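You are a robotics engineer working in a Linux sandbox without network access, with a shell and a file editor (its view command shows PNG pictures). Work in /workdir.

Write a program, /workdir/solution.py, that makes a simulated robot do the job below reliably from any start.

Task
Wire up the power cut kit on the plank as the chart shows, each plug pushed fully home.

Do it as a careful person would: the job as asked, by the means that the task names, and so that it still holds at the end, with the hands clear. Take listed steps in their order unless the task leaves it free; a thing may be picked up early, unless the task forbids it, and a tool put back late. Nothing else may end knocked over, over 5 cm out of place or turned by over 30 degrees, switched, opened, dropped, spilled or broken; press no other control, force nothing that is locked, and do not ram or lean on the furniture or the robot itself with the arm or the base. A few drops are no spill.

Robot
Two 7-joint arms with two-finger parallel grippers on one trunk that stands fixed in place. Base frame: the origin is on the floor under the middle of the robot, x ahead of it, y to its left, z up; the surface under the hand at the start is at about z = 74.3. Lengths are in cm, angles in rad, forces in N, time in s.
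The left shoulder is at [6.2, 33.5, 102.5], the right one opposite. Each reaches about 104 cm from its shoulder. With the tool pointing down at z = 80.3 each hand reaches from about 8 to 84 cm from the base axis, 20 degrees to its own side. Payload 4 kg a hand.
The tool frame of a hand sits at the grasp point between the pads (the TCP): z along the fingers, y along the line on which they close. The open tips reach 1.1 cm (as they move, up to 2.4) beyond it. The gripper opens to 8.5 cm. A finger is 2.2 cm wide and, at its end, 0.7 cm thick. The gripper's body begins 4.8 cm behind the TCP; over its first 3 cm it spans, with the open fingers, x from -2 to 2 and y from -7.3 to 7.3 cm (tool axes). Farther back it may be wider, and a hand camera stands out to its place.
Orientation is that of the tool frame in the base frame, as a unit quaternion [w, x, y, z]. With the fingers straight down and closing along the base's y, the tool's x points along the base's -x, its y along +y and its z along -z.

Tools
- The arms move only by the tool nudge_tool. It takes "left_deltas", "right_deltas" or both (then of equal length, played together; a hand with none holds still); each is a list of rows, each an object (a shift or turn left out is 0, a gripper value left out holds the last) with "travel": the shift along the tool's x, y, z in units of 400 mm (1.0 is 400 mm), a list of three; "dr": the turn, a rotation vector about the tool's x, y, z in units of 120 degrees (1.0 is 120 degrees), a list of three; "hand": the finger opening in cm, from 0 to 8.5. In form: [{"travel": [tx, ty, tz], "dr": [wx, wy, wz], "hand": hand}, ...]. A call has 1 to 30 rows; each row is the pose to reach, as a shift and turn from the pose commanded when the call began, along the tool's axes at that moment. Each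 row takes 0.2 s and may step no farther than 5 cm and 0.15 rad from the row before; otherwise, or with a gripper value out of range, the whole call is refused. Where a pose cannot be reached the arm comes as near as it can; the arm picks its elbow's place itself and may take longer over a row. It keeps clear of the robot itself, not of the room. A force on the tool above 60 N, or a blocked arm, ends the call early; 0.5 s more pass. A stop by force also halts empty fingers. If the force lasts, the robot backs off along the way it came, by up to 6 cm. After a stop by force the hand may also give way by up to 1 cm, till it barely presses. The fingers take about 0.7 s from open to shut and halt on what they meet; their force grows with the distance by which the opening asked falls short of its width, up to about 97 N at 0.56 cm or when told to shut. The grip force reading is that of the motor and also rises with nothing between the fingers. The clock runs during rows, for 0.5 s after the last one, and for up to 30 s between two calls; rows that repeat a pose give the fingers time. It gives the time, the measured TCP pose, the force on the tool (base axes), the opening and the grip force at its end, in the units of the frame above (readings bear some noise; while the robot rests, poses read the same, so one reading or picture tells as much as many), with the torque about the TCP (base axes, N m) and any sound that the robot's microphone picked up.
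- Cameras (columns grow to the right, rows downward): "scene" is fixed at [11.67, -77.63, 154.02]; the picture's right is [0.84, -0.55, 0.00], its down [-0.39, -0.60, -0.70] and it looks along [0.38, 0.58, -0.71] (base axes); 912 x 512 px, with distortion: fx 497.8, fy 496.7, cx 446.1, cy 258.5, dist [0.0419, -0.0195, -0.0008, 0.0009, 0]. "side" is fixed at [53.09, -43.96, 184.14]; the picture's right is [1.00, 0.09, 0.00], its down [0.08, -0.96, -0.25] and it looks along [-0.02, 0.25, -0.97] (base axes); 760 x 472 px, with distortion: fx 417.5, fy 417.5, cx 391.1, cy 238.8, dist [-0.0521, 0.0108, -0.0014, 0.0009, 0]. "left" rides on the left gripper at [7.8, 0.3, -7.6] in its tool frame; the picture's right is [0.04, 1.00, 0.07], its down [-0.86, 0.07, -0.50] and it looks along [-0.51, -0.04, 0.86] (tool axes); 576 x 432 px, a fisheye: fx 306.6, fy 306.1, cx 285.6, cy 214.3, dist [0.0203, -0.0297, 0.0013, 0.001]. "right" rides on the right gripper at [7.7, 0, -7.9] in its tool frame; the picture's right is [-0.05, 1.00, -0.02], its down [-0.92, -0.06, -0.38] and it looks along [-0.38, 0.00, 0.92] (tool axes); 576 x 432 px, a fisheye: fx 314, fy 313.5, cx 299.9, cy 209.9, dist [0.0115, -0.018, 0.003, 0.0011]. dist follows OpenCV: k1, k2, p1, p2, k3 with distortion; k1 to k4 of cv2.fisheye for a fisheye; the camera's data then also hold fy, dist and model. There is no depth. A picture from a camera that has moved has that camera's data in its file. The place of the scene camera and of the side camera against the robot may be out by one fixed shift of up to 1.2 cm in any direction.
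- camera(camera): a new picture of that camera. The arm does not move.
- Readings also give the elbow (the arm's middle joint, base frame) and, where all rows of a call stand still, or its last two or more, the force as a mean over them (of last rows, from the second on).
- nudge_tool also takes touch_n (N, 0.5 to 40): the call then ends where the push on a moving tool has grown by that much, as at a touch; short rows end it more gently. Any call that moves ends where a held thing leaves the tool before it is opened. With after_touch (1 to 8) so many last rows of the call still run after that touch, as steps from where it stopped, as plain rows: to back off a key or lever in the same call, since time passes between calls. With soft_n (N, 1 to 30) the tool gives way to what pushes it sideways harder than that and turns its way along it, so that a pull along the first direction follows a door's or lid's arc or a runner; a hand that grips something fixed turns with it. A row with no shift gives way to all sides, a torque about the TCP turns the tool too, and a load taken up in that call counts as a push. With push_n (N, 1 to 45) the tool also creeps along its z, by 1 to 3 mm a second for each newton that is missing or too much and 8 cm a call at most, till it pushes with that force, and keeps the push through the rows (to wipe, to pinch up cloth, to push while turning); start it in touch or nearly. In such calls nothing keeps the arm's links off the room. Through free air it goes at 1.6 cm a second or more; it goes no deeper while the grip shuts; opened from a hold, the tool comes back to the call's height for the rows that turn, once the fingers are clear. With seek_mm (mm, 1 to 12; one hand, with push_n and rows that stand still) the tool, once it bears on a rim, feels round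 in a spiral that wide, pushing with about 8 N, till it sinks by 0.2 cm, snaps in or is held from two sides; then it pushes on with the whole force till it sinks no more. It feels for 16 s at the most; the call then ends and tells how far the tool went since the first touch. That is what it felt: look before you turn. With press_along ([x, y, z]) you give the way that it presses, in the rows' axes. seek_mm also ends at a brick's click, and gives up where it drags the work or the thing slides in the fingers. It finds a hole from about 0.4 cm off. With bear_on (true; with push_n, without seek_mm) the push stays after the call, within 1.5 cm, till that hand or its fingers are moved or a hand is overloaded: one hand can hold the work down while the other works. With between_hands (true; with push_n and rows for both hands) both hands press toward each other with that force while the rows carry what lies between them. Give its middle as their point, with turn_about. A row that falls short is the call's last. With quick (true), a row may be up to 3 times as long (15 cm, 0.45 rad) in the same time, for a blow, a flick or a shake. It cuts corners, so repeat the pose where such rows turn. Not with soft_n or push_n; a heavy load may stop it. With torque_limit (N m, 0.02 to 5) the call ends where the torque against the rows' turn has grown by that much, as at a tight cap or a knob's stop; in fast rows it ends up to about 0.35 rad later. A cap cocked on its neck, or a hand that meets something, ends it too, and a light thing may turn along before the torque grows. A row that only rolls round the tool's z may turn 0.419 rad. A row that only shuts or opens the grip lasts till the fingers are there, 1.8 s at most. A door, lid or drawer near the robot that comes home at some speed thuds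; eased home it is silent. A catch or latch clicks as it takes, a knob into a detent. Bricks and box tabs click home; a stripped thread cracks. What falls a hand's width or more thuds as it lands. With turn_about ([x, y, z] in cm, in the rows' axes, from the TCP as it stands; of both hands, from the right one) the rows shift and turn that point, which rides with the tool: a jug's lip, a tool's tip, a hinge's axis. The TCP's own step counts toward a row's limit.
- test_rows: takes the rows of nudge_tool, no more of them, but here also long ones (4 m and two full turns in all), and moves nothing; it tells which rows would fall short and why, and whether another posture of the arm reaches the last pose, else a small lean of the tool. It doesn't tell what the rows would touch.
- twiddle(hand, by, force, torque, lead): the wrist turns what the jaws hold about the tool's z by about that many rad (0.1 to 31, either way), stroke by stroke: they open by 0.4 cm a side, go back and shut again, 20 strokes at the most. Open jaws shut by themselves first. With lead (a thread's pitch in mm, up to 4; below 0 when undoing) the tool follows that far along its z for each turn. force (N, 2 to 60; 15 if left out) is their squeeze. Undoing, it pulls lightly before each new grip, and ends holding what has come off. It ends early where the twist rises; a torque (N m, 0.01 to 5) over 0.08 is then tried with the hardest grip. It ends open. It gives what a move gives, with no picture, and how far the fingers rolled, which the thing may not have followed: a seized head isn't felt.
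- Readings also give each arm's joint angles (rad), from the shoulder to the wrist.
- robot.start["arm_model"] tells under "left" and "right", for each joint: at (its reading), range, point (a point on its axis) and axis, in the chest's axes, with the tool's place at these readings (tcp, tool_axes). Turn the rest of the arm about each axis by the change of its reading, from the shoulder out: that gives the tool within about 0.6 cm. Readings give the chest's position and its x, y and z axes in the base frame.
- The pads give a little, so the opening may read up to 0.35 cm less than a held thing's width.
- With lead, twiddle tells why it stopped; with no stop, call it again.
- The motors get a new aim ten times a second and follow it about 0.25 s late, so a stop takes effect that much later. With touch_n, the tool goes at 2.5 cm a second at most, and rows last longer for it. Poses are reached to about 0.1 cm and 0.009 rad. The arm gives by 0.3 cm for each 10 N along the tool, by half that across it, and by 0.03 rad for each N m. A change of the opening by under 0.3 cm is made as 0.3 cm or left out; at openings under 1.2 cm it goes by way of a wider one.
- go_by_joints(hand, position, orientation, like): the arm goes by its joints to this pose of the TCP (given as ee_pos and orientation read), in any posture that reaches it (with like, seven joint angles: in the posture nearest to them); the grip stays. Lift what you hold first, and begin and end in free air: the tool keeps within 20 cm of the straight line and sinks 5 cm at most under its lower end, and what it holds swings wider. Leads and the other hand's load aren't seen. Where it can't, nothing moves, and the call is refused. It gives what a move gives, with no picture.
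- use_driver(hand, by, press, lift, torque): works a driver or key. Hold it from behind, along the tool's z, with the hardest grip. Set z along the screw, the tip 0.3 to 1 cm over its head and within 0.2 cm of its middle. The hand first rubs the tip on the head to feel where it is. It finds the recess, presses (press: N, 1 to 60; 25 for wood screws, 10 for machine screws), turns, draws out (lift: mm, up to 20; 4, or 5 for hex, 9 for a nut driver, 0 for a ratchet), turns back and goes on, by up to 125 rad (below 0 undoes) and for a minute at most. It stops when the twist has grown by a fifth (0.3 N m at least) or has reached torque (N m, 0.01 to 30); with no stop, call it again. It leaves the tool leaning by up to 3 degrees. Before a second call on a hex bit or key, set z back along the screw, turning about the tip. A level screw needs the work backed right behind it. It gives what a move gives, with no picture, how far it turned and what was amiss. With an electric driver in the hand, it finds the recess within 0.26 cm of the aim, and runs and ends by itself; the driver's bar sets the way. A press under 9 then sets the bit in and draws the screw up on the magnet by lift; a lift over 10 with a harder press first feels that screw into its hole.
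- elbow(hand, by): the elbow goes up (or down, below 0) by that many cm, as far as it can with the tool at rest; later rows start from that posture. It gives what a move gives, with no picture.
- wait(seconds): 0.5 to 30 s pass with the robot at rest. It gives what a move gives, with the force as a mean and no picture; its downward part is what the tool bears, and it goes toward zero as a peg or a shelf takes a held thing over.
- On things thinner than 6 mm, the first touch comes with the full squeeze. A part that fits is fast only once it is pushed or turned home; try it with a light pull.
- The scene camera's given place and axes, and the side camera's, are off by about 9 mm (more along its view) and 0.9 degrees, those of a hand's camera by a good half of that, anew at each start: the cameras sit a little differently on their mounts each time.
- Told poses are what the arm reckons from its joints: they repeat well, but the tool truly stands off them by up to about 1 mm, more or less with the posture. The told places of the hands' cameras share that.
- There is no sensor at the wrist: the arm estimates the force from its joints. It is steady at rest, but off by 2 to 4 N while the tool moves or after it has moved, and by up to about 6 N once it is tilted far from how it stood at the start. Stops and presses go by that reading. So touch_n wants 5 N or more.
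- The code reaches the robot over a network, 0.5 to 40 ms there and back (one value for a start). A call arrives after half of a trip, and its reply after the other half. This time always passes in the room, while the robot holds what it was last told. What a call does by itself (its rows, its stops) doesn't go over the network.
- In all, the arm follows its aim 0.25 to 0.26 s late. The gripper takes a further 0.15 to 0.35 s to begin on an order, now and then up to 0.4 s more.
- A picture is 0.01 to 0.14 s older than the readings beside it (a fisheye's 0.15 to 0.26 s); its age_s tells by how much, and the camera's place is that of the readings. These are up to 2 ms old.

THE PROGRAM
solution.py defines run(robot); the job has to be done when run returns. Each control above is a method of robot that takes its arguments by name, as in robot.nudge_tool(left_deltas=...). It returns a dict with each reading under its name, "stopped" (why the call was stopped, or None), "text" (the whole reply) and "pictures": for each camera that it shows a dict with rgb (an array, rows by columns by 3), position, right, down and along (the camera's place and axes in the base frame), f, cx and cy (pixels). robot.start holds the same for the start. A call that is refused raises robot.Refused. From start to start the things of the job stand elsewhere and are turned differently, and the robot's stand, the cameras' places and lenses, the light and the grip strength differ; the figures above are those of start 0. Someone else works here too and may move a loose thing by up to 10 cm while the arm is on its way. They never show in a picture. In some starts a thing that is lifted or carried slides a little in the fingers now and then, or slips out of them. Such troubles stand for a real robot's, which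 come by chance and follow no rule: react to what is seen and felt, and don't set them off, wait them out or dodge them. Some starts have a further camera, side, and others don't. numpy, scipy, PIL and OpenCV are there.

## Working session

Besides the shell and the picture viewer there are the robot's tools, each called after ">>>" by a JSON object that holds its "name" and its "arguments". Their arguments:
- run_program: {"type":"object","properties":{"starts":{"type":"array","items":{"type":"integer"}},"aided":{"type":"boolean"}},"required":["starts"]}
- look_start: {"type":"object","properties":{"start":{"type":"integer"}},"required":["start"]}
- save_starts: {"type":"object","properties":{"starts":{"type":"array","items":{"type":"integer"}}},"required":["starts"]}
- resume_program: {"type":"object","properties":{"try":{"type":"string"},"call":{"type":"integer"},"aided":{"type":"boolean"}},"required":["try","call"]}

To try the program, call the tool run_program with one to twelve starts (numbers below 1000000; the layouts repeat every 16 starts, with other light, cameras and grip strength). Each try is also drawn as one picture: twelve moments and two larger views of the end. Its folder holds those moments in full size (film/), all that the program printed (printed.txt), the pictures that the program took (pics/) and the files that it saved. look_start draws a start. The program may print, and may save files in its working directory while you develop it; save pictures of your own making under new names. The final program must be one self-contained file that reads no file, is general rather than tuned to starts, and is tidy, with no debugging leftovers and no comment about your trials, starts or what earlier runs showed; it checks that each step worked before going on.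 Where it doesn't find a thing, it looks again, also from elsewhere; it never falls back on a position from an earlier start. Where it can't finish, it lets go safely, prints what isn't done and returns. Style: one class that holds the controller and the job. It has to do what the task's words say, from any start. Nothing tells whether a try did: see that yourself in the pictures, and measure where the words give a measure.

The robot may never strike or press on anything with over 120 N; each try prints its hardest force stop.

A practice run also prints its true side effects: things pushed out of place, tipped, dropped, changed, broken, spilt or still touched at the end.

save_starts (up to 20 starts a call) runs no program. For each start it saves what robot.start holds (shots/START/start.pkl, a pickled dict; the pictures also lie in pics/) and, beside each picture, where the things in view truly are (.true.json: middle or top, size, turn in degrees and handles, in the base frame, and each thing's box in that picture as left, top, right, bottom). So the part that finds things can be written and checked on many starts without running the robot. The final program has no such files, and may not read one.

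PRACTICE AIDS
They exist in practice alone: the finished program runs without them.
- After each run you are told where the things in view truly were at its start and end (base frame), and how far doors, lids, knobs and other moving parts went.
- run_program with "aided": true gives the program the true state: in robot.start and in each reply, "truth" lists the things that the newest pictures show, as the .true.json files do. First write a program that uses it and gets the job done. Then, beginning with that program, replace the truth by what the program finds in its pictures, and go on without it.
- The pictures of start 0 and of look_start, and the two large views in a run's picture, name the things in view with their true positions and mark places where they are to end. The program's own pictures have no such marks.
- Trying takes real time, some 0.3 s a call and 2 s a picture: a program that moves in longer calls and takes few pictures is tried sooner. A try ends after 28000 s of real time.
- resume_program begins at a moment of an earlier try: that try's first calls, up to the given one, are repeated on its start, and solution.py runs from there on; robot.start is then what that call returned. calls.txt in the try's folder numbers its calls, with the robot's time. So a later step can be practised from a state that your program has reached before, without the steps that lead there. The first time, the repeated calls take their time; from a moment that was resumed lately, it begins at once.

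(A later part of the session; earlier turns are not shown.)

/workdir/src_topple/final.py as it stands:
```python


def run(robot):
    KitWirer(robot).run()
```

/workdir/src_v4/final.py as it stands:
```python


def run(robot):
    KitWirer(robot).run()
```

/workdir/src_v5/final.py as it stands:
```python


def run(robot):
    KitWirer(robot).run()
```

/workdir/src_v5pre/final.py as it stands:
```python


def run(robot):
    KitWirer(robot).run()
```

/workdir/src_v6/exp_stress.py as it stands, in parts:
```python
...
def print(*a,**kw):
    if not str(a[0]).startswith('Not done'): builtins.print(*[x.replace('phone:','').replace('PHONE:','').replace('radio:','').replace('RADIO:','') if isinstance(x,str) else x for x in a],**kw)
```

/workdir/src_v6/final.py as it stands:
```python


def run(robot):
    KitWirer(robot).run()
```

```bash
cd /workdir; cat src/[0-9]*.py src/final.py > solution.py; awk 'length>120' solution.py; python3 -c "import solution"; cp solution.py final_v6.py; rm -rf src_v6; cp -r src src_v6; python3 - <<'E'
import ast,re
s=open('/workdir/solution.py').read(); t=ast.parse(s)
names=[n.id for a in t.body if isinstance(a,ast.Assign) for x in a.targets for n in ast.walk(x) if isinstance(n,ast.Name)]+[f.name for f in ast.walk(t) if isinstance(f,ast.FunctionDef)]
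print('unused',[n for n in names if len(re.findall(r'\b%s\b'%n,s))<2]); print(len(s.split('\n')))
E
cat t_fin.py; df -h /workdir | tail -1
```

```text
unused ['__init__']
1404
import sys,json
from dev import *
d,ref=sys.argv[1:3]; names=sys.argv[3].split(',')
k,ev=loadrun(ref); k.mount_error={h:np.zeros(6) for h in HANDS}
pics=sorted([p for p in glob.glob('runs/%s/pics/*.png'%d) if '/000_' not in p],key=lambda f:int(f.split('/')[-1].split('_')[0]))
V=[]
for p in pics:
    j=json.load(open(p[:-3]+'json')); h=p.split('_')[-1][:-4]; v=k.view_of(h,j); v['file']=p; v['at']=k.to_kit(v['place']); V.append(v)
def rgb(v): v['rgb']=cv2.imread(v['file'])[...,::-1].copy(); return v
ims=[]
for n in names:
    y=k.to_kit(k.socket[n])[1]
    S=[(i,v) for i,v in enumerate(V) if abs(v['at'][0]+2)<.7 and abs(v['at'][2]-23)<.7 and abs(abs(v['at'][1]-y)-5)<.35 and np.linalg.norm(k.project(v,k.socket[n])[0]-v['cx'])<40]
    print(n,[i for i,v in S])
    for i,v in S[-6:]:
        im,_=crop(k,rgb(v),k.shifted(np.r_[k.socket[n],0,0,0],[-1.5,0,0]),50,2.4); cv2.putText(im,'%s %d'%(n,i),(3,15),0,.5,(0,255,255),1); ims.append(im)
montage(ims,'v/a.png',6)
ims=[]
S=[(i,v) for i,v in enumerate(V) if np.linalg.norm(v['at']-[-12,float(sys.argv[4]),36])<1.5]
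print(len(S),len(V))
for i,v in S[::max(len(S)//20,1)][:24]:
    x=np.arange(6,-32,-.2); u=np.arange(float(sys.argv[4])+25,float(sys.argv[4])-25,-.2)
    im=k.sample(v,bgr(rgb(v)),k.to_base(np.stack(np.broadcast_arrays(x[:,None],u[None],.5),-1))); cv2.putText(im,str(i),(3,185),0,.5,(0,255,255),1); ims.append(im)
montage(ims,'v/b.png',6)
/dev/vda        252G   15G   67G  18% /
```

>>> {"name": "run_program", "arguments": {"starts": [304,305,306,307,308,309,310,311]}}

```text
start 304: the program ran to its end; ended at 1538 s after 825 calls; force stops 0; side effects: none; picture: runs/058_start304/film.png
truly, at the start (base frame, cm): red lead middle [59.0, 4.6, 74.5]; red plug middle [58.2, -6.3, 74.9], turned -157.0 degrees; red plug middle [60.3, -8.2, 74.9], turned -176.0 degrees; black lead middle [53.1, 20.3, 74.6]; black plug middle [43.0, 12.9, 74.8], turned 118.0 degrees; black plug middle [54.4, 12.4, 74.8], turned 162.0 degrees; yellow lead middle [44.3, -6.9, 74.6]; yellow plug middle [48.5, 4.0, 74.8], turned -31.0 degrees; yellow plug middle [47.5, -0.3, 74.8], turned -13.0 degrees; green lead middle [52.8, -50.4, 74.6]; green plug middle [42.2, -54.4, 74.9], turned 128.0 degrees; green plug middle [46.1, -60.6, 74.9], turned 120.0 degrees; blue lead middle [43.9, -18.2, 74.6]; blue plug middle [48.3, -6.3, 74.9], turned -31.0 degrees; blue plug middle [53.8, -10.3, 74.9], turned -76.0 degrees
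truly, at the end (base frame, cm): red lead middle [59.7, 13.4, 76.3]; red plug middle [65.3, -3.6, 78.9], turned -99.0 degrees; red plug middle [69.6, 24.5, 79.0], turned -98.0 degrees; black lead middle [58.3, 3.6, 76.7]; black plug middle [64.6, -8.1, 78.9], turned -99.0 degrees; black plug middle [67.5, 11.2, 79.0], turned -98.0 degrees; yellow lead middle [55.2, -22.9, 77.2]; yellow plug middle [64.0, -12.5, 79.0], turned -98.0 degrees; yellow plug middle [61.0, -31.8, 79.0], turned -99.0 degrees; green lead middle [52.4, -28.5, 76.5]; green plug middle [59.4, -42.1, 79.0], turned -100.0 degrees; green plug middle [63.3, -17.0, 79.0], turned -98.0 degrees; blue lead middle [52.9, -34.9, 76.5]; blue plug middle [62.6, -21.4, 79.0], turned -98.0 degrees; blue plug middle [57.9, -52.0, 79.0], turned -100.0 degrees

start 305: the program ran to its end; ended at 1224 s after 682 calls; force stops 0; side effects: none; picture: runs/058_start305/film.png
truly, at the start (base frame, cm): red lead middle [51.2, 53.5, 73.8]; red plug middle [54.4, 44.6, 73.7], turned -139.0 degrees; red plug middle [54.7, 40.4, 73.8], turned -161.0 degrees; black lead middle [42.8, 42.4, 73.3]; black plug middle [41.3, 30.4, 73.6], turned -173.0 degrees; black plug middle [51.8, 36.6, 73.6], turned -144.0 degrees; yellow lead middle [42.6, 9.7, 73.3]; yellow plug middle [43.4, 19.3, 73.6], turned -24.0 degrees; yellow plug middle [49.0, 18.4, 73.6], turned -32.0 degrees; green lead middle [68.0, -15.0, 73.3]; green plug middle [64.9, -23.4, 73.7], turned -162.0 degrees; green plug middle [72.0, -28.6, 73.7], turned -173.0 degrees; blue lead middle [68.0, -3.9, 73.4]; blue plug middle [56.1, 1.0, 73.7], turned 84.0 degrees; blue plug middle [64.9, 8.7, 73.7], turned 39.0 degrees
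truly, at the end (base frame, cm): red lead middle [54.2, 46.0, 76.4]; red plug middle [64.3, 32.2, 77.9], turned -83.0 degrees; red plug middle [59.3, 60.2, 77.8], turned -79.0 degrees; black lead middle [55.2, 35.9, 75.5]; black plug middle [65.2, 27.7, 77.8], turned -81.0 degrees; black plug middle [61.7, 46.9, 77.7], turned -79.0 degrees; yellow lead middle [59.7, 12.4, 75.4]; yellow plug middle [66.0, 23.2, 77.8], turned -79.0 degrees; yellow plug middle [69.5, 4.1, 77.8], turned -81.0 degrees; green lead middle [61.5, 4.0, 75.8]; green plug middle [71.4, -6.2, 77.7], turned 7.0 degrees; green plug middle [66.8, 18.8, 77.8], turned -80.0 degrees; blue lead middle [62.5, -1.5, 75.8]; blue plug middle [67.6, 14.4, 77.8], turned -79.0 degrees; blue plug middle [73.2, -16.0, 77.8], turned -81.0 degrees

start 306: the program ran to its end; ended at 2418 s after 1404 calls; force stops 0; side effects: none; picture: runs/058_start306/film.png
truly, at the start (base frame, cm): red lead middle [58.7, 5.5, 73.6]; red plug middle [52.9, -5.7, 73.9], turned 153.0 degrees; red plug middle [61.0, -6.5, 73.9], turned -163.0 degrees; black lead middle [54.9, 13.5, 73.5]; black plug middle [47.7, 6.8, 73.8], turned 145.0 degrees; black plug middle [50.3, 4.3, 73.8], turned 147.0 degrees; yellow lead middle [58.5, -27.0, 73.5]; yellow plug middle [54.3, -17.8, 73.8], turned 12.0 degrees; yellow plug middle [58.6, -16.9, 73.8], turned 12.0 degrees; green lead middle [40.5, -28.8, 73.6]; green plug middle [35.0, -42.3, 73.9], turned 157.0 degrees; green plug middle [47.4, -36.7, 73.9], turned 171.0 degrees; blue lead middle [53.4, -40.8, 73.5]; blue plug middle [50.7, -29.0, 73.9], turned 6.0 degrees; blue plug middle [53.5, -27.4, 73.9], turned 1.0 degrees
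truly, at the end (base frame, cm): red lead middle [67.6, 5.8, 77.4]; red plug middle [70.6, -8.9, 78.0], turned -105.0 degrees; red plug middle [77.4, 18.6, 78.0], turned -101.0 degrees; black lead middle [65.9, -0.7, 76.4]; black plug middle [74.2, 5.6, 78.0], turned 76.0 degrees; black plug middle [69.5, -13.3, 78.0], turned -104.0 degrees; yellow lead middle [59.4, -25.4, 76.6]; yellow plug middle [68.4, -17.7, 78.0], turned -103.0 degrees; yellow plug middle [63.7, -36.6, 78.0], turned -106.0 degrees; green lead middle [55.7, -33.4, 75.7]; green plug middle [61.1, -46.8, 78.0], turned -104.0 degrees; green plug middle [67.3, -22.1, 78.0], turned -103.0 degrees; blue lead middle [53.2, -39.1, 75.2]; blue plug middle [66.2, -26.5, 78.0], turned -102.0 degrees; blue plug middle [58.7, -56.5, 78.0], turned -105.0 degrees

start 307: the program ran to its end; ended at 1790 s after 996 calls; force stops 0; side effects: none; picture: runs/058_start307/film.png
truly, at the start (base frame, cm): red lead middle [62.3, 30.0, 75.0]; red plug middle [58.8, 18.9, 75.4], turned 165.0 degrees; red plug middle [69.7, 18.1, 75.4], turned -154.0 degrees; black lead middle [56.0, 10.2, 75.0]; black plug middle [56.1, -0.7, 75.3], turned -155.0 degrees; black plug middle [64.2, 3.6, 75.3], turned -162.0 degrees; yellow lead middle [48.9, -13.7, 75.2]; yellow plug middle [40.8, -9.2, 75.3], turned 32.0 degrees; yellow plug middle [44.8, -3.1, 75.3], turned 31.0 degrees; green lead middle [49.8, -23.0, 75.2]; green plug middle [50.1, -29.8, 75.4], turned 164.0 degrees; green plug middle [42.9, -35.0, 75.4], turned 166.0 degrees; blue lead middle [63.1, -19.9, 75.0]; blue plug middle [61.8, -6.5, 75.4], turned -4.0 degrees; blue plug middle [63.1, -8.0, 75.4], turned 2.0 degrees
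truly, at the end (base frame, cm): red lead middle [62.4, 17.6, 77.3]; red plug middle [69.5, 3.7, 79.4], turned -99.0 degrees; red plug middle [73.4, 32.0, 79.4], turned -96.0 degrees; black lead middle [61.9, 10.0, 77.5]; black plug middle [68.9, -0.7, 79.3], turned -98.0 degrees; black plug middle [71.5, 18.7, 79.4], turned -97.0 degrees; yellow lead middle [61.0, -13.9, 79.2]; yellow plug middle [68.3, -5.1, 79.3], turned 83.0 degrees; yellow plug middle [65.8, -24.4, 79.4], turned -99.0 degrees; green lead middle [57.4, -20.8, 77.2]; green plug middle [64.3, -34.8, 79.5], turned -98.0 degrees; green plug middle [67.8, -9.5, 79.4], turned -97.0 degrees; blue lead middle [57.6, -29.3, 76.7]; blue plug middle [67.2, -13.9, 79.4], turned -97.0 degrees; blue plug middle [63.0, -44.7, 79.5], turned -98.0 degrees

start 308: the program ran to its end; ended at 1375 s after 747 calls; force stops 0; side effects: none; picture: runs/058_start308/film.png
truly, at the start (base frame, cm): red lead middle [55.7, 25.4, 73.7]; red plug middle [54.9, 13.0, 74.0], turned -173.0 degrees; red plug middle [59.3, 13.5, 74.0], turned -173.0 degrees; black lead middle [50.1, 25.1, 73.7]; black plug middle [44.3, 16.6, 73.8], turned 153.0 degrees; black plug middle [48.1, 15.3, 73.8], turned 160.0 degrees; yellow lead middle [58.2, -14.4, 73.7]; yellow plug middle [60.8, -6.4, 73.8], turned 13.0 degrees; yellow plug middle [57.6, -4.1, 73.8], turned -9.0 degrees; green lead middle [56.8, -38.5, 74.1]; green plug middle [48.6, -42.9, 74.2], turned 129.0 degrees; green plug middle [52.4, -50.5, 74.0], turned 168.0 degrees; blue lead middle [59.5, -31.5, 73.7]; blue plug middle [51.5, -21.9, 74.0], turned 61.0 degrees; blue plug middle [64.1, -17.8, 74.0], turned -16.0 degrees
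truly, at the end (base frame, cm): red lead middle [59.7, 20.8, 75.6]; red plug middle [69.1, 6.7, 78.0], turned -89.0 degrees; red plug middle [68.4, 35.1, 78.0], turned -87.0 degrees; black lead middle [62.9, 12.4, 76.2]; black plug middle [69.2, 2.2, 78.0], turned 91.0 degrees; black plug middle [68.7, 21.7, 78.0], turned -88.0 degrees; yellow lead middle [64.5, -12.3, 76.7]; yellow plug middle [69.4, -2.3, 78.0], turned -87.0 degrees; yellow plug middle [69.9, -21.7, 78.1], turned -91.0 degrees; green lead middle [62.1, -21.1, 75.6]; green plug middle [70.2, -32.3, 78.0], turned -89.0 degrees; green plug middle [69.5, -6.8, 78.0], turned -87.0 degrees; blue lead middle [61.7, -26.4, 75.3]; blue plug middle [69.6, -11.3, 78.0], turned -87.0 degrees; blue plug middle [70.5, -42.2, 78.1], turned -90.0 degrees

start 309: the program ran to its end; ended at 1359 s after 722 calls; force stops 0; side effects: none; picture: runs/058_start309/film.png
truly, at the start (base frame, cm): red lead middle [57.6, 29.1, 74.7]; red plug middle [65.1, 17.3, 74.8], turned -164.0 degrees; red plug middle [65.8, 24.6, 74.8], turned -157.0 degrees; black lead middle [52.3, 33.8, 74.5]; black plug middle [46.7, 28.4, 74.7], turned 134.0 degrees; black plug middle [47.2, 23.5, 74.7], turned 143.0 degrees; yellow lead middle [53.7, 4.2, 74.5]; yellow plug middle [46.7, 11.1, 74.7], turned 17.0 degrees; yellow plug middle [56.1, 16.0, 74.7], turned -4.0 degrees; green lead middle [52.9, -33.4, 74.6]; green plug middle [48.4, -45.8, 74.8], turned 178.0 degrees; green plug middle [61.8, -42.8, 74.8], turned -156.0 degrees; blue lead middle [54.6, -25.6, 74.6]; blue plug middle [52.7, -13.2, 74.8], turned -6.0 degrees; blue plug middle [58.8, -12.7, 74.8], turned -18.0 degrees
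truly, at the end (base frame, cm): red lead middle [58.7, 26.2, 76.1]; red plug middle [68.3, 11.9, 78.8], turned -89.0 degrees; red plug middle [67.2, 40.5, 78.8], turned -87.0 degrees; black lead middle [59.9, 16.5, 76.4]; black plug middle [68.4, 7.5, 78.8], turned -88.0 degrees; black plug middle [67.6, 27.0, 78.8], turned -87.0 degrees; yellow lead middle [60.6, -7.3, 77.0]; yellow plug middle [68.6, 3.0, 78.8], turned -87.0 degrees; yellow plug middle [69.3, -16.4, 78.8], turned -89.0 degrees; green lead middle [62.7, -16.0, 77.9]; green plug middle [69.7, -26.9, 78.8], turned -8.0 degrees; green plug middle [68.8, -1.4, 78.9], turned -85.0 degrees; blue lead middle [63.7, -19.2, 77.3]; blue plug middle [68.9, -5.8, 78.8], turned -87.0 degrees; blue plug middle [70.1, -36.8, 78.9], turned -91.0 degrees

start 310: the program ran to its end; ended at 1744 s after 970 calls; force stops 0; side effects: none; picture: runs/058_start310/film.png
truly, at the start (base frame, cm): red lead middle [51.1, 38.1, 75.1]; red plug middle [55.6, 26.0, 75.4], turned -155.0 degrees; red plug middle [58.9, 29.2, 75.4], turned -156.0 degrees; black lead middle [46.7, 37.8, 75.1]; black plug middle [44.7, 29.0, 75.2], turned -162.0 degrees; black plug middle [53.0, 27.6, 75.2], turned -153.0 degrees; yellow lead middle [48.2, 12.3, 75.0]; yellow plug middle [53.7, 19.8, 75.2], turned -5.0 degrees; yellow plug middle [58.2, 14.6, 75.2], turned -73.0 degrees; green lead middle [54.7, -21.1, 75.1]; green plug middle [57.6, -32.6, 75.4], turned -170.0 degrees; green plug middle [56.0, -31.9, 75.4], turned -176.0 degrees; blue lead middle [63.7, -15.1, 75.0]; blue plug middle [53.9, -5.6, 75.4], turned 26.0 degrees; blue plug middle [64.8, -2.1, 75.4], turned 61.0 degrees
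truly, at the end (base frame, cm): red lead middle [58.5, 31.7, 77.0]; red plug middle [68.0, 17.7, 79.4], turned -90.0 degrees; red plug middle [67.6, 46.0, 79.5], turned -88.0 degrees; black lead middle [59.6, 22.6, 77.3]; black plug middle [68.1, 13.1, 79.4], turned -89.0 degrees; black plug middle [67.8, 32.6, 79.5], turned -88.0 degrees; yellow lead middle [60.4, -0.8, 77.0]; yellow plug middle [68.2, 8.5, 79.5], turned -88.0 degrees; yellow plug middle [68.5, -10.9, 79.5], turned -91.0 degrees; green lead middle [62.7, -8.5, 77.4]; green plug middle [68.8, -21.4, 79.5], turned 2.0 degrees; green plug middle [68.3, 4.0, 79.5], turned -88.0 degrees; blue lead middle [59.2, -15.6, 76.9]; blue plug middle [68.4, -0.6, 79.4], turned -89.0 degrees; blue plug middle [68.9, -31.4, 79.5], turned -89.0 degrees

start 311: the program ran to its end; ended at 1494 s after 815 calls; force stops 0; side effects: none; picture: runs/058_start311/film.png
truly, at the start (base frame, cm): red lead middle [58.1, 41.6, 75.2]; red plug middle [54.0, 37.3, 75.6], turned 173.0 degrees; red plug middle [56.7, 27.9, 75.6], turned -144.0 degrees; black lead middle [35.5, 41.7, 75.0]; black plug middle [40.1, 31.9, 75.4], turned -122.0 degrees; black plug middle [44.8, 37.9, 75.4], turned -140.0 degrees; yellow lead middle [46.0, 4.4, 75.4]; yellow plug middle [41.0, 13.0, 75.4], turned 22.0 degrees; yellow plug middle [45.5, 14.8, 75.4], turned 11.0 degrees; green lead middle [54.4, -17.3, 75.2]; green plug middle [49.0, -29.1, 75.6], turned 137.0 degrees; green plug middle [55.5, -25.4, 75.6], turned 124.0 degrees; blue lead middle [50.7, 4.3, 75.2]; blue plug middle [49.4, 17.5, 75.6], turned 4.0 degrees; blue plug middle [54.1, 16.5, 75.6], turned -11.0 degrees
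truly, at the end (base frame, cm): red lead middle [55.7, 40.1, 77.0]; red plug middle [66.2, 27.2, 79.5], turned -84.0 degrees; red plug middle [63.1, 55.7, 79.5], turned -83.0 degrees; black lead middle [57.3, 31.9, 77.5]; black plug middle [66.7, 22.8, 79.5], turned -84.0 degrees; black plug middle [64.5, 42.3, 79.6], turned -83.0 degrees; yellow lead middle [60.0, 7.9, 77.4]; yellow plug middle [67.2, 18.4, 79.6], turned -84.0 degrees; yellow plug middle [69.3, -0.9, 79.6], turned -85.0 degrees; green lead middle [60.2, 0.0, 77.2]; green plug middle [70.3, -11.4, 79.5], turned -84.0 degrees; green plug middle [67.6, 14.1, 79.5], turned -84.0 degrees; blue lead middle [60.4, -6.8, 77.2]; blue plug middle [68.1, 9.7, 79.5], turned -84.0 degrees; blue plug middle [71.4, -21.3, 79.5], turned -85.0 degrees
```

>>> {"name": "run_program", "arguments": {"starts": [312,313,314,315,316,317,318,319]}}

```text
start 312: the program ran to its end; ended at 1276 s after 720 calls; force stops 0; side effects: none; picture: runs/059_start312/film.png
truly, at the start (base frame, cm): red lead middle [63.4, 24.8, 75.3]; red plug middle [57.8, 18.1, 75.4], turned -179.0 degrees; red plug middle [57.0, 13.0, 75.5], turned -178.0 degrees; black lead middle [46.1, 39.3, 75.0]; black plug middle [42.8, 28.4, 75.2], turned 174.0 degrees; black plug middle [55.5, 33.2, 75.2], turned -122.0 degrees; yellow lead middle [54.8, -4.4, 75.2]; yellow plug middle [51.0, 5.0, 75.2], turned 11.0 degrees; yellow plug middle [55.4, 5.7, 75.2], turned 7.0 degrees; green lead middle [42.6, -17.0, 74.9]; green plug middle [51.3, -24.6, 75.4], turned -119.0 degrees; green plug middle [53.7, -20.4, 75.4], turned -111.0 degrees; blue lead middle [60.1, -11.0, 75.2]; blue plug middle [60.9, 1.4, 75.4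], turned -14.0 degrees; blue plug middle [64.9, 1.2, 75.4], turned -12.0 degrees
truly, at the end (base frame, cm): red lead middle [64.4, 36.2, 77.2]; red plug middle [70.5, 20.1, 79.3], turned -89.0 degrees; red plug middle [70.2, 48.9, 79.3], turned -89.0 degrees; black lead middle [62.1, 25.5, 77.2]; black plug middle [70.5, 15.8, 79.3], turned -89.0 degrees; black plug middle [70.3, 35.4, 79.3], turned -89.0 degrees; yellow lead middle [62.5, 1.7, 77.2]; yellow plug middle [70.6, 11.5, 79.3], turned -89.0 degrees; yellow plug middle [70.8, -8.0, 79.3], turned -90.0 degrees; green lead middle [62.4, -6.1, 78.1]; green plug middle [70.6, 7.1, 79.3], turned -88.0 degrees; green plug middle [70.8, -18.5, 79.3], turned 180.0 degrees; blue lead middle [63.4, -14.5, 76.8]; blue plug middle [70.7, 2.8, 79.3], turned -89.0 degrees; blue plug middle [70.9, -28.5, 79.3], turned -90.0 degrees

start 313: the program ran to its end; ended at 1373 s after 740 calls; force stops 0; side effects: none; picture: runs/059_start313/film.png
truly, at the start (base frame, cm): red lead middle [58.3, 12.3, 73.7]; red plug middle [50.7, 2.2, 74.0], turned 161.0 degrees; red plug middle [56.3, 0.4, 74.0], turned 148.0 degrees; black lead middle [46.5, 24.1, 73.8]; black plug middle [49.8, 17.5, 74.0], turned -166.0 degrees; black plug middle [46.8, 13.0, 73.9], turned -157.0 degrees; yellow lead middle [56.8, -15.1, 73.7]; yellow plug middle [53.0, -5.8, 73.9], turned 10.0 degrees; yellow plug middle [57.3, -5.1, 73.9], turned 10.0 degrees; green lead middle [56.7, -33.3, 73.9]; green plug middle [51.0, -44.6, 74.0], turned 152.0 degrees; green plug middle [58.0, -42.5, 74.0], turned 124.0 degrees; blue lead middle [54.1, -32.7, 73.7]; blue plug middle [57.5, -20.2, 74.1], turned -25.0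 degrees; blue plug middle [61.5, -22.1, 74.0], turned -25.0 degrees
truly, at the end (base frame, cm): red lead middle [62.6, 19.5, 75.6]; red plug middle [69.8, 4.0, 78.0], turned -99.0 degrees; red plug middle [73.5, 32.5, 78.0], turned -96.0 degrees; black lead middle [65.1, 9.8, 77.0]; black plug middle [69.2, -0.4, 77.9], turned -98.0 degrees; black plug middle [71.7, 19.1, 78.0], turned -97.0 degrees; yellow lead middle [59.3, -13.3, 75.8]; yellow plug middle [68.7, -4.6, 78.0], turned -97.0 degrees; yellow plug middle [66.1, -23.9, 78.0], turned -98.0 degrees; green lead middle [57.6, -21.1, 75.7]; green plug middle [64.7, -34.4, 78.0], turned -98.0 degrees; green plug middle [68.1, -8.9, 78.0], turned -97.0 degrees; blue lead middle [57.8, -27.8, 75.3]; blue plug middle [67.5, -13.2, 78.0], turned -97.0 degrees; blue plug middle [63.4, -44.3, 78.0], turned -98.0 degrees

start 314: the program ran to its end; ended at 1425 s after 802 calls; force stops 0; side effects: none; picture: runs/059_start314/film.png
truly, at the start (base frame, cm): red lead middle [57.4, 42.9, 74.5]; red plug middle [51.9, 35.1, 74.9], turned -135.0 degrees; red plug middle [59.7, 29.0, 74.8], turned -177.0 degrees; black lead middle [51.6, 24.1, 74.7]; black plug middle [53.9, 14.8, 74.7], turned -148.0 degrees; black plug middle [57.9, 15.9, 74.7], turned -172.0 degrees; yellow lead middle [46.7, 14.6, 74.5]; yellow plug middle [43.2, 23.5, 74.7], turned 3.0 degrees; yellow plug middle [48.9, 25.2, 74.7], turned 1.0 degrees; green lead middle [45.1, -19.4, 74.5]; green plug middle [55.1, -24.9, 74.8], turned -109.0 degrees; green plug middle [55.7, -22.9, 74.8], turned -101.0 degrees; blue lead middle [52.1, -12.0, 74.5]; blue plug middle [50.9, 1.7, 74.8], turned 24.0 degrees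; blue plug middle [55.8, -2.8, 74.8], turned -9.0 degrees
truly, at the end (base frame, cm): red lead middle [54.3, 39.4, 76.4]; red plug middle [64.5, 25.5, 78.8], turned -84.0 degrees; red plug middle [61.3, 54.3, 78.7], turned -83.0 degrees; black lead middle [55.7, 29.7, 77.0]; black plug middle [64.9, 21.2, 78.8], turned -84.0 degrees; black plug middle [62.7, 40.7, 78.8], turned -83.0 degrees; yellow lead middle [58.4, 6.4, 76.7]; yellow plug middle [65.4, 17.0, 78.8], turned -83.0 degrees; yellow plug middle [67.6, -2.3, 78.8], turned -84.0 degrees; green lead middle [58.4, -1.0, 76.5]; green plug middle [68.6, -12.8, 78.7], turned -84.0 degrees; green plug middle [65.9, 12.8, 78.8], turned -83.0 degrees; blue lead middle [59.6, -9.1, 76.1]; blue plug middle [66.4, 8.6, 78.7], turned -84.0 degrees; blue plug middle [69.7, -22.7, 78.8], turned -84.0 degrees

start 315: the program ran to its end; ended at 2014 s after 1095 calls; force stops 0; side effects: none; picture: runs/059_start315/film.png
truly, at the start (base frame, cm): red lead middle [56.5, 30.7, 75.2]; red plug middle [59.4, 17.7, 75.5], turned -171.0 degrees; red plug middle [61.3, 21.5, 75.5], turned -179.0 degrees; black lead middle [47.3, 23.7, 75.2]; black plug middle [41.0, 14.0, 75.4], turned 177.0 degrees; black plug middle [55.3, 14.7, 75.4], turned -157.0 degrees; yellow lead middle [47.3, -3.9, 75.2]; yellow plug middle [54.0, 4.3, 75.4], turned -52.0 degrees; yellow plug middle [54.2, 1.8, 75.4], turned -31.0 degrees; green lead middle [48.0, -34.5, 75.5]; green plug middle [37.7, -37.9, 75.6], turned 143.0 degrees; green plug middle [42.7, -45.6, 75.5], turned 130.0 degrees; blue lead middle [52.0, -25.5, 75.3]; blue plug middle [58.2, -13.5, 75.5], turned -24.0 degrees; blue plug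 middle [56.1, -14.7, 75.5], turned -28.0 degrees
truly, at the end (base frame, cm): red lead middle [59.2, 21.8, 77.1]; red plug middle [66.6, 6.5, 79.5], turned -98.0 degrees; red plug middle [70.1, 35.0, 79.5], turned -96.0 degrees; black lead middle [58.9, 13.0, 77.5]; black plug middle [66.0, 2.2, 79.5], turned -98.0 degrees; black plug middle [68.4, 21.6, 79.5], turned -96.0 degrees; yellow lead middle [56.1, -10.8, 77.3]; yellow plug middle [65.5, -2.2, 79.5], turned -95.0 degrees; yellow plug middle [63.1, -21.5, 79.5], turned -98.0 degrees; green lead middle [55.2, -18.6, 77.2]; green plug middle [61.8, -31.9, 79.5], turned -98.0 degrees; green plug middle [65.0, -6.6, 79.5], turned -96.0 degrees; blue lead middle [58.2, -26.5, 78.0]; blue plug middle [64.4, -10.9, 79.5], turned 21.0 degrees; blue plug middle [60.5, -41.8, 79.5], turned -97.0 degrees

start 316: the program ran to its end; ended at 1358 s after 742 calls; force stops 0; side effects: none; picture: runs/059_start316/film.png
truly, at the start (base frame, cm): red lead middle [56.5, 18.8, 74.3]; red plug middle [59.3, 5.3, 74.6], turned -150.0 degrees; red plug middle [64.6, 11.3, 74.6], turned -138.0 degrees; black lead middle [50.3, 24.0, 74.4]; black plug middle [51.2, 12.0, 74.5], turned -165.0 degrees; black plug middle [58.6, 19.4, 74.5], turned -163.0 degrees; yellow lead middle [57.1, -16.5, 74.4]; yellow plug middle [54.6, -6.7, 74.5], turned 1.0 degrees; yellow plug middle [59.0, -6.6, 74.5], turned 1.0 degrees; green lead middle [49.9, -24.0, 74.3]; green plug middle [40.5, -30.7, 74.6], turned 137.0 degrees; green plug middle [43.7, -33.8, 74.6], turned 137.0 degrees; blue lead middle [61.5, -27.9, 74.4]; blue plug middle [57.9, -15.5, 74.6], turned 9.0 degrees; blue plug middle [63.8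, -15.6, 74.6], turned 41.0 degrees
truly, at the end (base frame, cm): red lead middle [63.8, 21.3, 76.6]; red plug middle [69.1, 4.8, 78.6], turned -100.0 degrees; red plug middle [72.5, 33.4, 78.6], turned -96.0 degrees; black lead middle [61.5, 11.0, 76.5]; black plug middle [68.6, 0.4, 78.6], turned -97.0 degrees; black plug middle [70.8, 19.9, 78.6], turned -96.0 degrees; yellow lead middle [58.9, -12.7, 76.4]; yellow plug middle [68.1, -3.9, 78.6], turned -96.0 degrees; yellow plug middle [65.9, -23.2, 78.6], turned -97.0 degrees; green lead middle [59.8, -20.1, 77.2]; green plug middle [64.6, -33.6, 78.6], turned 172.0 degrees; green plug middle [67.6, -8.2, 78.6], turned -95.0 degrees; blue lead middle [57.1, -28.7, 76.1]; blue plug middle [67.1, -12.4, 78.6], turned -96.0 degrees; blue plug middle [63.4, -43.5, 78.6], turned -98.0 degrees

start 317: the program ran to its end; ended at 1360 s after 727 calls; force stops 0; side effects: none; picture: runs/059_start317/film.png
truly, at the start (base frame, cm): red lead middle [58.8, 14.6, 74.9]; red plug middle [57.3, 1.7, 75.2], turned 155.0 degrees; red plug middle [60.0, 4.4, 75.2], turned -161.0 degrees; black lead middle [64.5, 33.1, 74.8]; black plug middle [54.4, 32.5, 75.1], turned 76.0 degrees; black plug middle [57.1, 29.3, 75.1], turned 73.0 degrees; yellow lead middle [50.1, -11.8, 74.8]; yellow plug middle [43.9, -4.1, 75.1], turned 17.0 degrees; yellow plug middle [51.6, -0.6, 75.1], turned 1.0 degrees; green lead middle [56.6, -39.6, 75.2]; green plug middle [48.1, -45.0, 75.2], turned 141.0 degrees; green plug middle [52.9, -52.8, 75.2], turned 155.0 degrees; blue lead middle [61.3, -30.4, 77.5]; blue plug middle [55.8, -21.4, 75.2], turned 26.0 degrees; blue plug middle [57.4, -17.8, 75.2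], turned 34.0 degrees
truly, at the end (base frame, cm): red lead middle [66.8, 20.3, 77.5]; red plug middle [75.2, 34.5, 79.2], turned -98.0 degrees; red plug middle [69.9, 6.2, 79.1], turned -101.0 degrees; black lead middle [62.6, 12.9, 77.8]; black plug middle [69.0, 2.0, 79.1], turned -102.0 degrees; black plug middle [72.6, 21.2, 79.1], turned -101.0 degrees; yellow lead middle [58.3, -10.3, 77.1]; yellow plug middle [68.2, -2.3, 79.1], turned -101.0 degrees; yellow plug middle [64.6, -21.4, 79.1], turned -101.0 degrees; green lead middle [56.2, -17.9, 76.8]; green plug middle [62.5, -31.7, 79.1], turned -102.0 degrees; green plug middle [67.4, -6.6, 79.1], turned -100.0 degrees; blue lead middle [61.0, -27.5, 77.4]; blue plug middle [66.6, -10.8, 79.1], turned -101.0 degrees; blue plug middle [60.7, -41.6, 79.1], turned -101.0 degrees

start 318: the program ran to its end; ended at 1916 s after 1070 calls; force stops 0; side effects: none; picture: runs/059_start318/film.png
truly, at the start (base frame, cm): red lead middle [55.9, 35.4, 75.0]; red plug middle [54.5, 22.5, 75.3], turned -168.0 degrees; red plug middle [64.3, 25.2, 75.3], turned -162.0 degrees; black lead middle [59.7, 21.7, 75.0]; black plug middle [57.3, 11.7, 75.2], turned 179.0 degrees; black plug middle [61.7, 11.7, 75.2], turned 179.0 degrees; yellow lead middle [39.4, -1.8, 75.1]; yellow plug middle [45.7, 2.5, 75.2], turned -20.0 degrees; yellow plug middle [43.2, 7.7, 75.2], turned -11.0 degrees; green lead middle [55.5, -19.3, 75.1]; green plug middle [47.1, -27.6, 75.3], turned 133.0 degrees; green plug middle [47.1, -25.4, 75.3], turned 147.0 degrees; blue lead middle [63.8, -18.9, 75.0]; blue plug middle [62.3, -7.9, 75.3], turned 20.0 degrees; blue plug middle [64.6, -5.1, 75.3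], turned 12.0 degrees
truly, at the end (base frame, cm): red lead middle [59.4, 30.2, 78.2]; red plug middle [65.6, 44.9, 79.4], turned -87.0 degrees; red plug middle [66.5, 16.6, 79.4], turned 0.0 degrees; black lead middle [58.1, 22.6, 77.0]; black plug middle [66.6, 12.0, 79.4], turned -89.0 degrees; black plug middle [66.0, 31.5, 79.4], turned -88.0 degrees; yellow lead middle [61.9, -3.0, 78.0]; yellow plug middle [67.4, -12.0, 79.5], turned -89.0 degrees; yellow plug middle [66.7, 7.4, 79.5], turned -87.0 degrees; green lead middle [61.7, -9.3, 78.1]; green plug middle [67.7, -22.5, 79.4], turned -88.0 degrees; green plug middle [66.9, 2.9, 79.4], turned -88.0 degrees; blue lead middle [61.6, -18.6, 77.2]; blue plug middle [67.0, -1.7, 79.4], turned -87.0 degrees; blue plug middle [68.0, -32.5, 79.5], turned -89.0 degrees

start 319: the program ran to its end; ended at 1713 s after 922 calls; force stops 0; side effects: none; picture: runs/059_start319/film.png
truly, at the start (base frame, cm): red lead middle [54.9, 33.0, 74.0]; red plug middle [50.9, 19.7, 74.3], turned 163.0 degrees; red plug middle [58.6, 22.5, 74.3], turned 164.0 degrees; black lead middle [58.6, 24.2, 73.9]; black plug middle [58.5, 14.0, 74.1], turned -168.0 degrees; black plug middle [62.8, 14.9, 74.1], turned -168.0 degrees; yellow lead middle [53.5, 1.3, 73.9]; yellow plug middle [45.0, 4.1, 74.1], turned 54.0 degrees; yellow plug middle [44.4, 7.1, 74.1], turned 66.0 degrees; green lead middle [41.8, -23.9, 73.9]; green plug middle [45.1, -36.6, 74.3], turned -156.0 degrees; green plug middle [50.8, -29.9, 74.3], turned -163.0 degrees; blue lead middle [59.3, -13.1, 74.1]; blue plug middle [63.1, 1.2, 74.3], turned 15.0 degrees; blue plug middle [62.5, -7.3, 74.3], turned 29.0 degrees
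truly, at the end (base frame, cm): red lead middle [59.3, 33.0, 76.0]; red plug middle [67.8, 18.3, 78.3], turned -94.0 degrees; red plug middle [69.3, 46.7, 78.3], turned -92.0 degrees; black lead middle [59.7, 24.0, 76.4]; black plug middle [67.6, 13.8, 78.4], turned -93.0 degrees; black plug middle [68.6, 33.3, 78.4], turned -93.0 degrees; yellow lead middle [58.5, 0.0, 76.2]; yellow plug middle [67.3, 9.3, 78.3], turned -92.0 degrees; yellow plug middle [66.3, -10.1, 78.3], turned -95.0 degrees; green lead middle [57.4, -7.6, 76.1]; green plug middle [65.7, -20.7, 78.3], turned -93.0 degrees; green plug middle [67.1, 4.8, 78.3], turned -92.0 degrees; blue lead middle [56.7, -14.8, 75.8]; blue plug middle [65.2, -30.6, 78.3], turned 86.0 degrees; blue plug middle [66.8, 0.2, 78.3], turned 88.0 degrees
```

```bash
cd /workdir; cmp solution.py final_v6.py && echo same; cat runs/05[89]_*/printed.txt | wc -c; grep -nE "open\(|pickle|truth|import " solution.py; python3 - <<'E'
import cv2,glob,numpy as np
ims=[]
for d in sorted(glob.glob('runs/05[89]_*')):
    f=cv2.imread(d+'/film.png'); im=cv2.resize(f[410:590,960:1280],(400,225),interpolation=cv2.INTER_CUBIC)
    g=sorted(glob.glob(d+'/film/*'))
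    if g:
        c=[x for x in g if x.endswith(('.png','.jpg'))]
        big=[cv2.imread(x) for x in c[-3:]]; big=[b for b in big if abs(b.shape[1]/b.shape[0]-912/512)<.05]
        if big: im=cv2.resize(big[0],(400,225),interpolation=cv2.INTER_AREA)
    cv2.putText(im,d[-3:],(3,218),0,.6,(0,255,255),2); ims.append(im)
cv2.imwrite('v/a.png',np.vstack([np.hstack(ims[i:i+4]) for i in range(0,16,4)]))
E
```

```text
same
0
12:from itertools import product
14:import cv2
15:import numpy as np
16:from scipy.optimize import least_squares
17:from scipy.spatial.transform import Rotation
```

View /workdir/v/a.png

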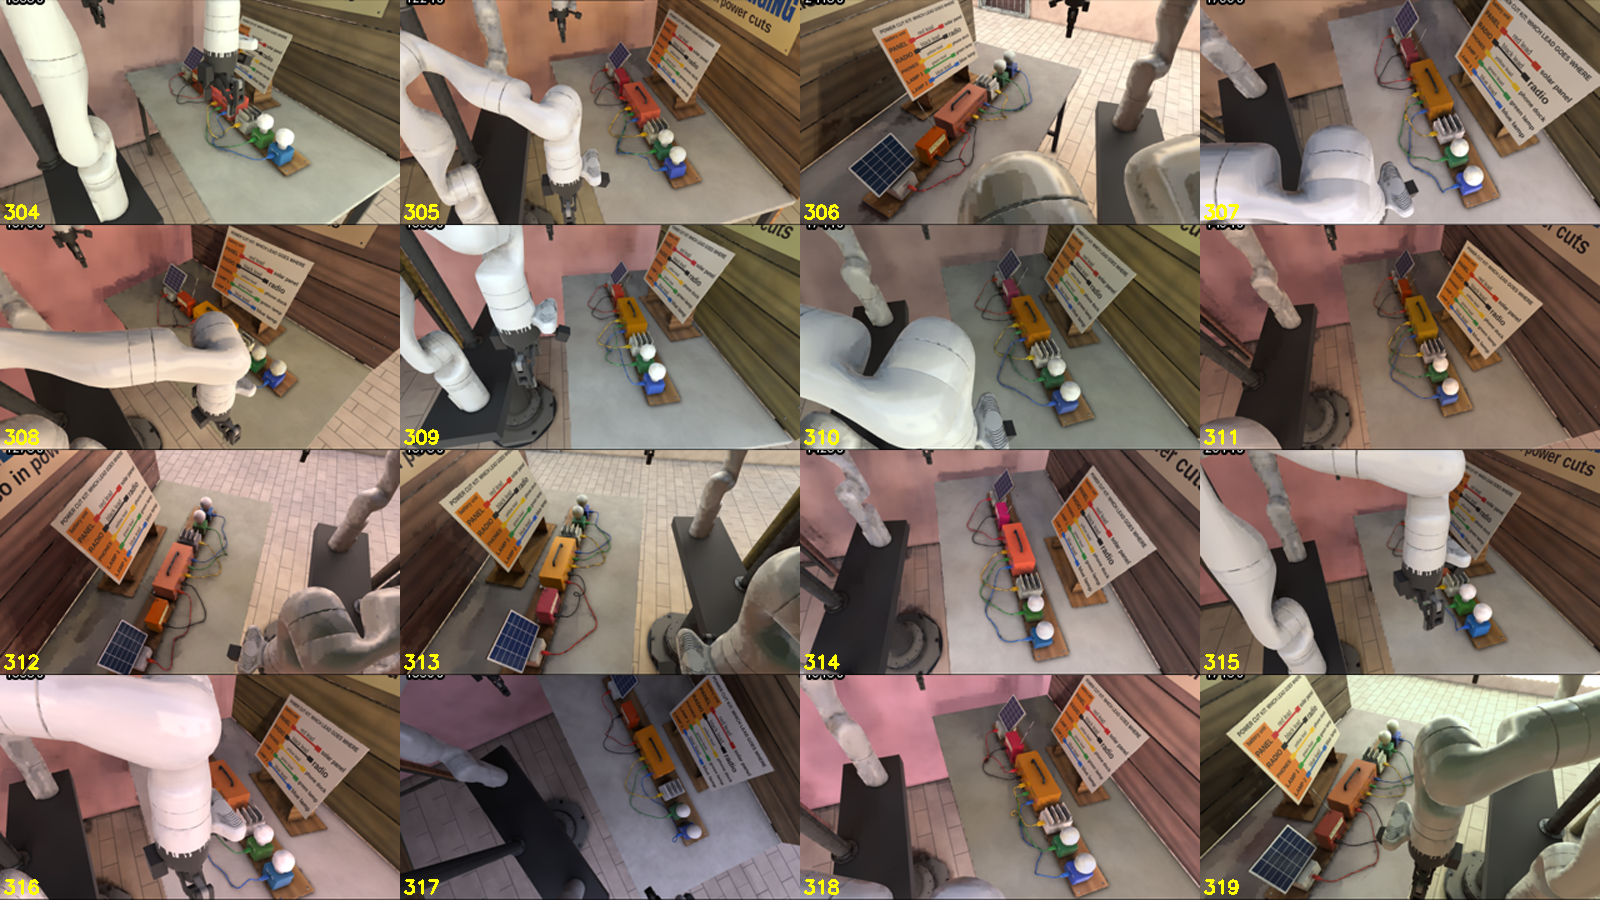

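View /workdir/runs/059_start318/film.png

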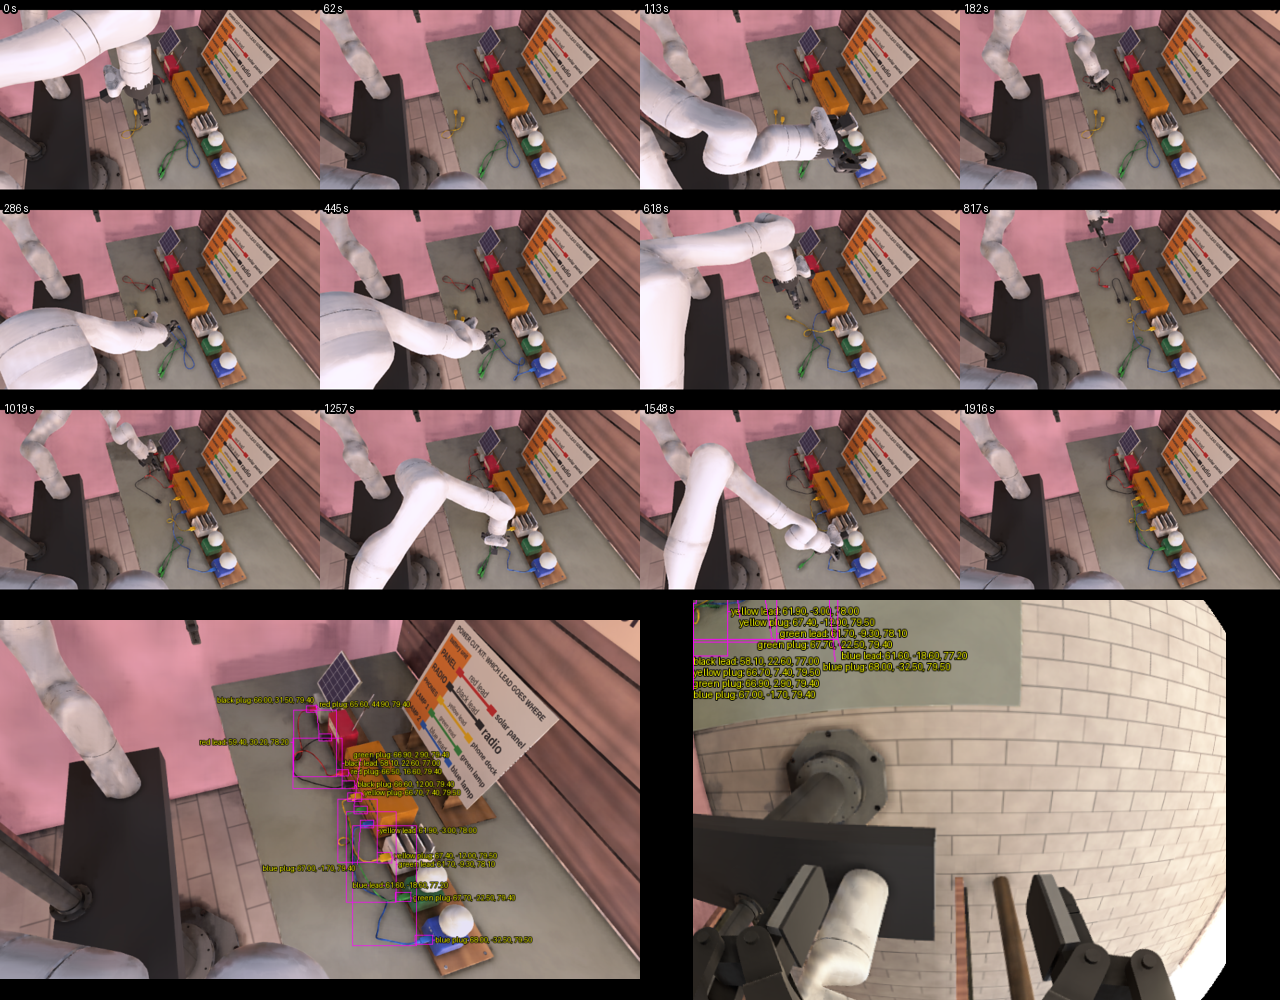

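```bash
cd /workdir && cmp solution.py final_v6.py && echo identical && python -c "import ast;t=ast.parse(open('solution.py').read());print([n.name for n in t.body if isinstance(n,(ast.ClassDef,ast.FunctionDef))])" && wc -l solution.py && grep -nE "open\(|imwrite|imread|pickle|truth|np\.(load|save)" solution.py; echo done
```

```text
identical
['KitWirer', 'run']
1403 solution.py
done
```

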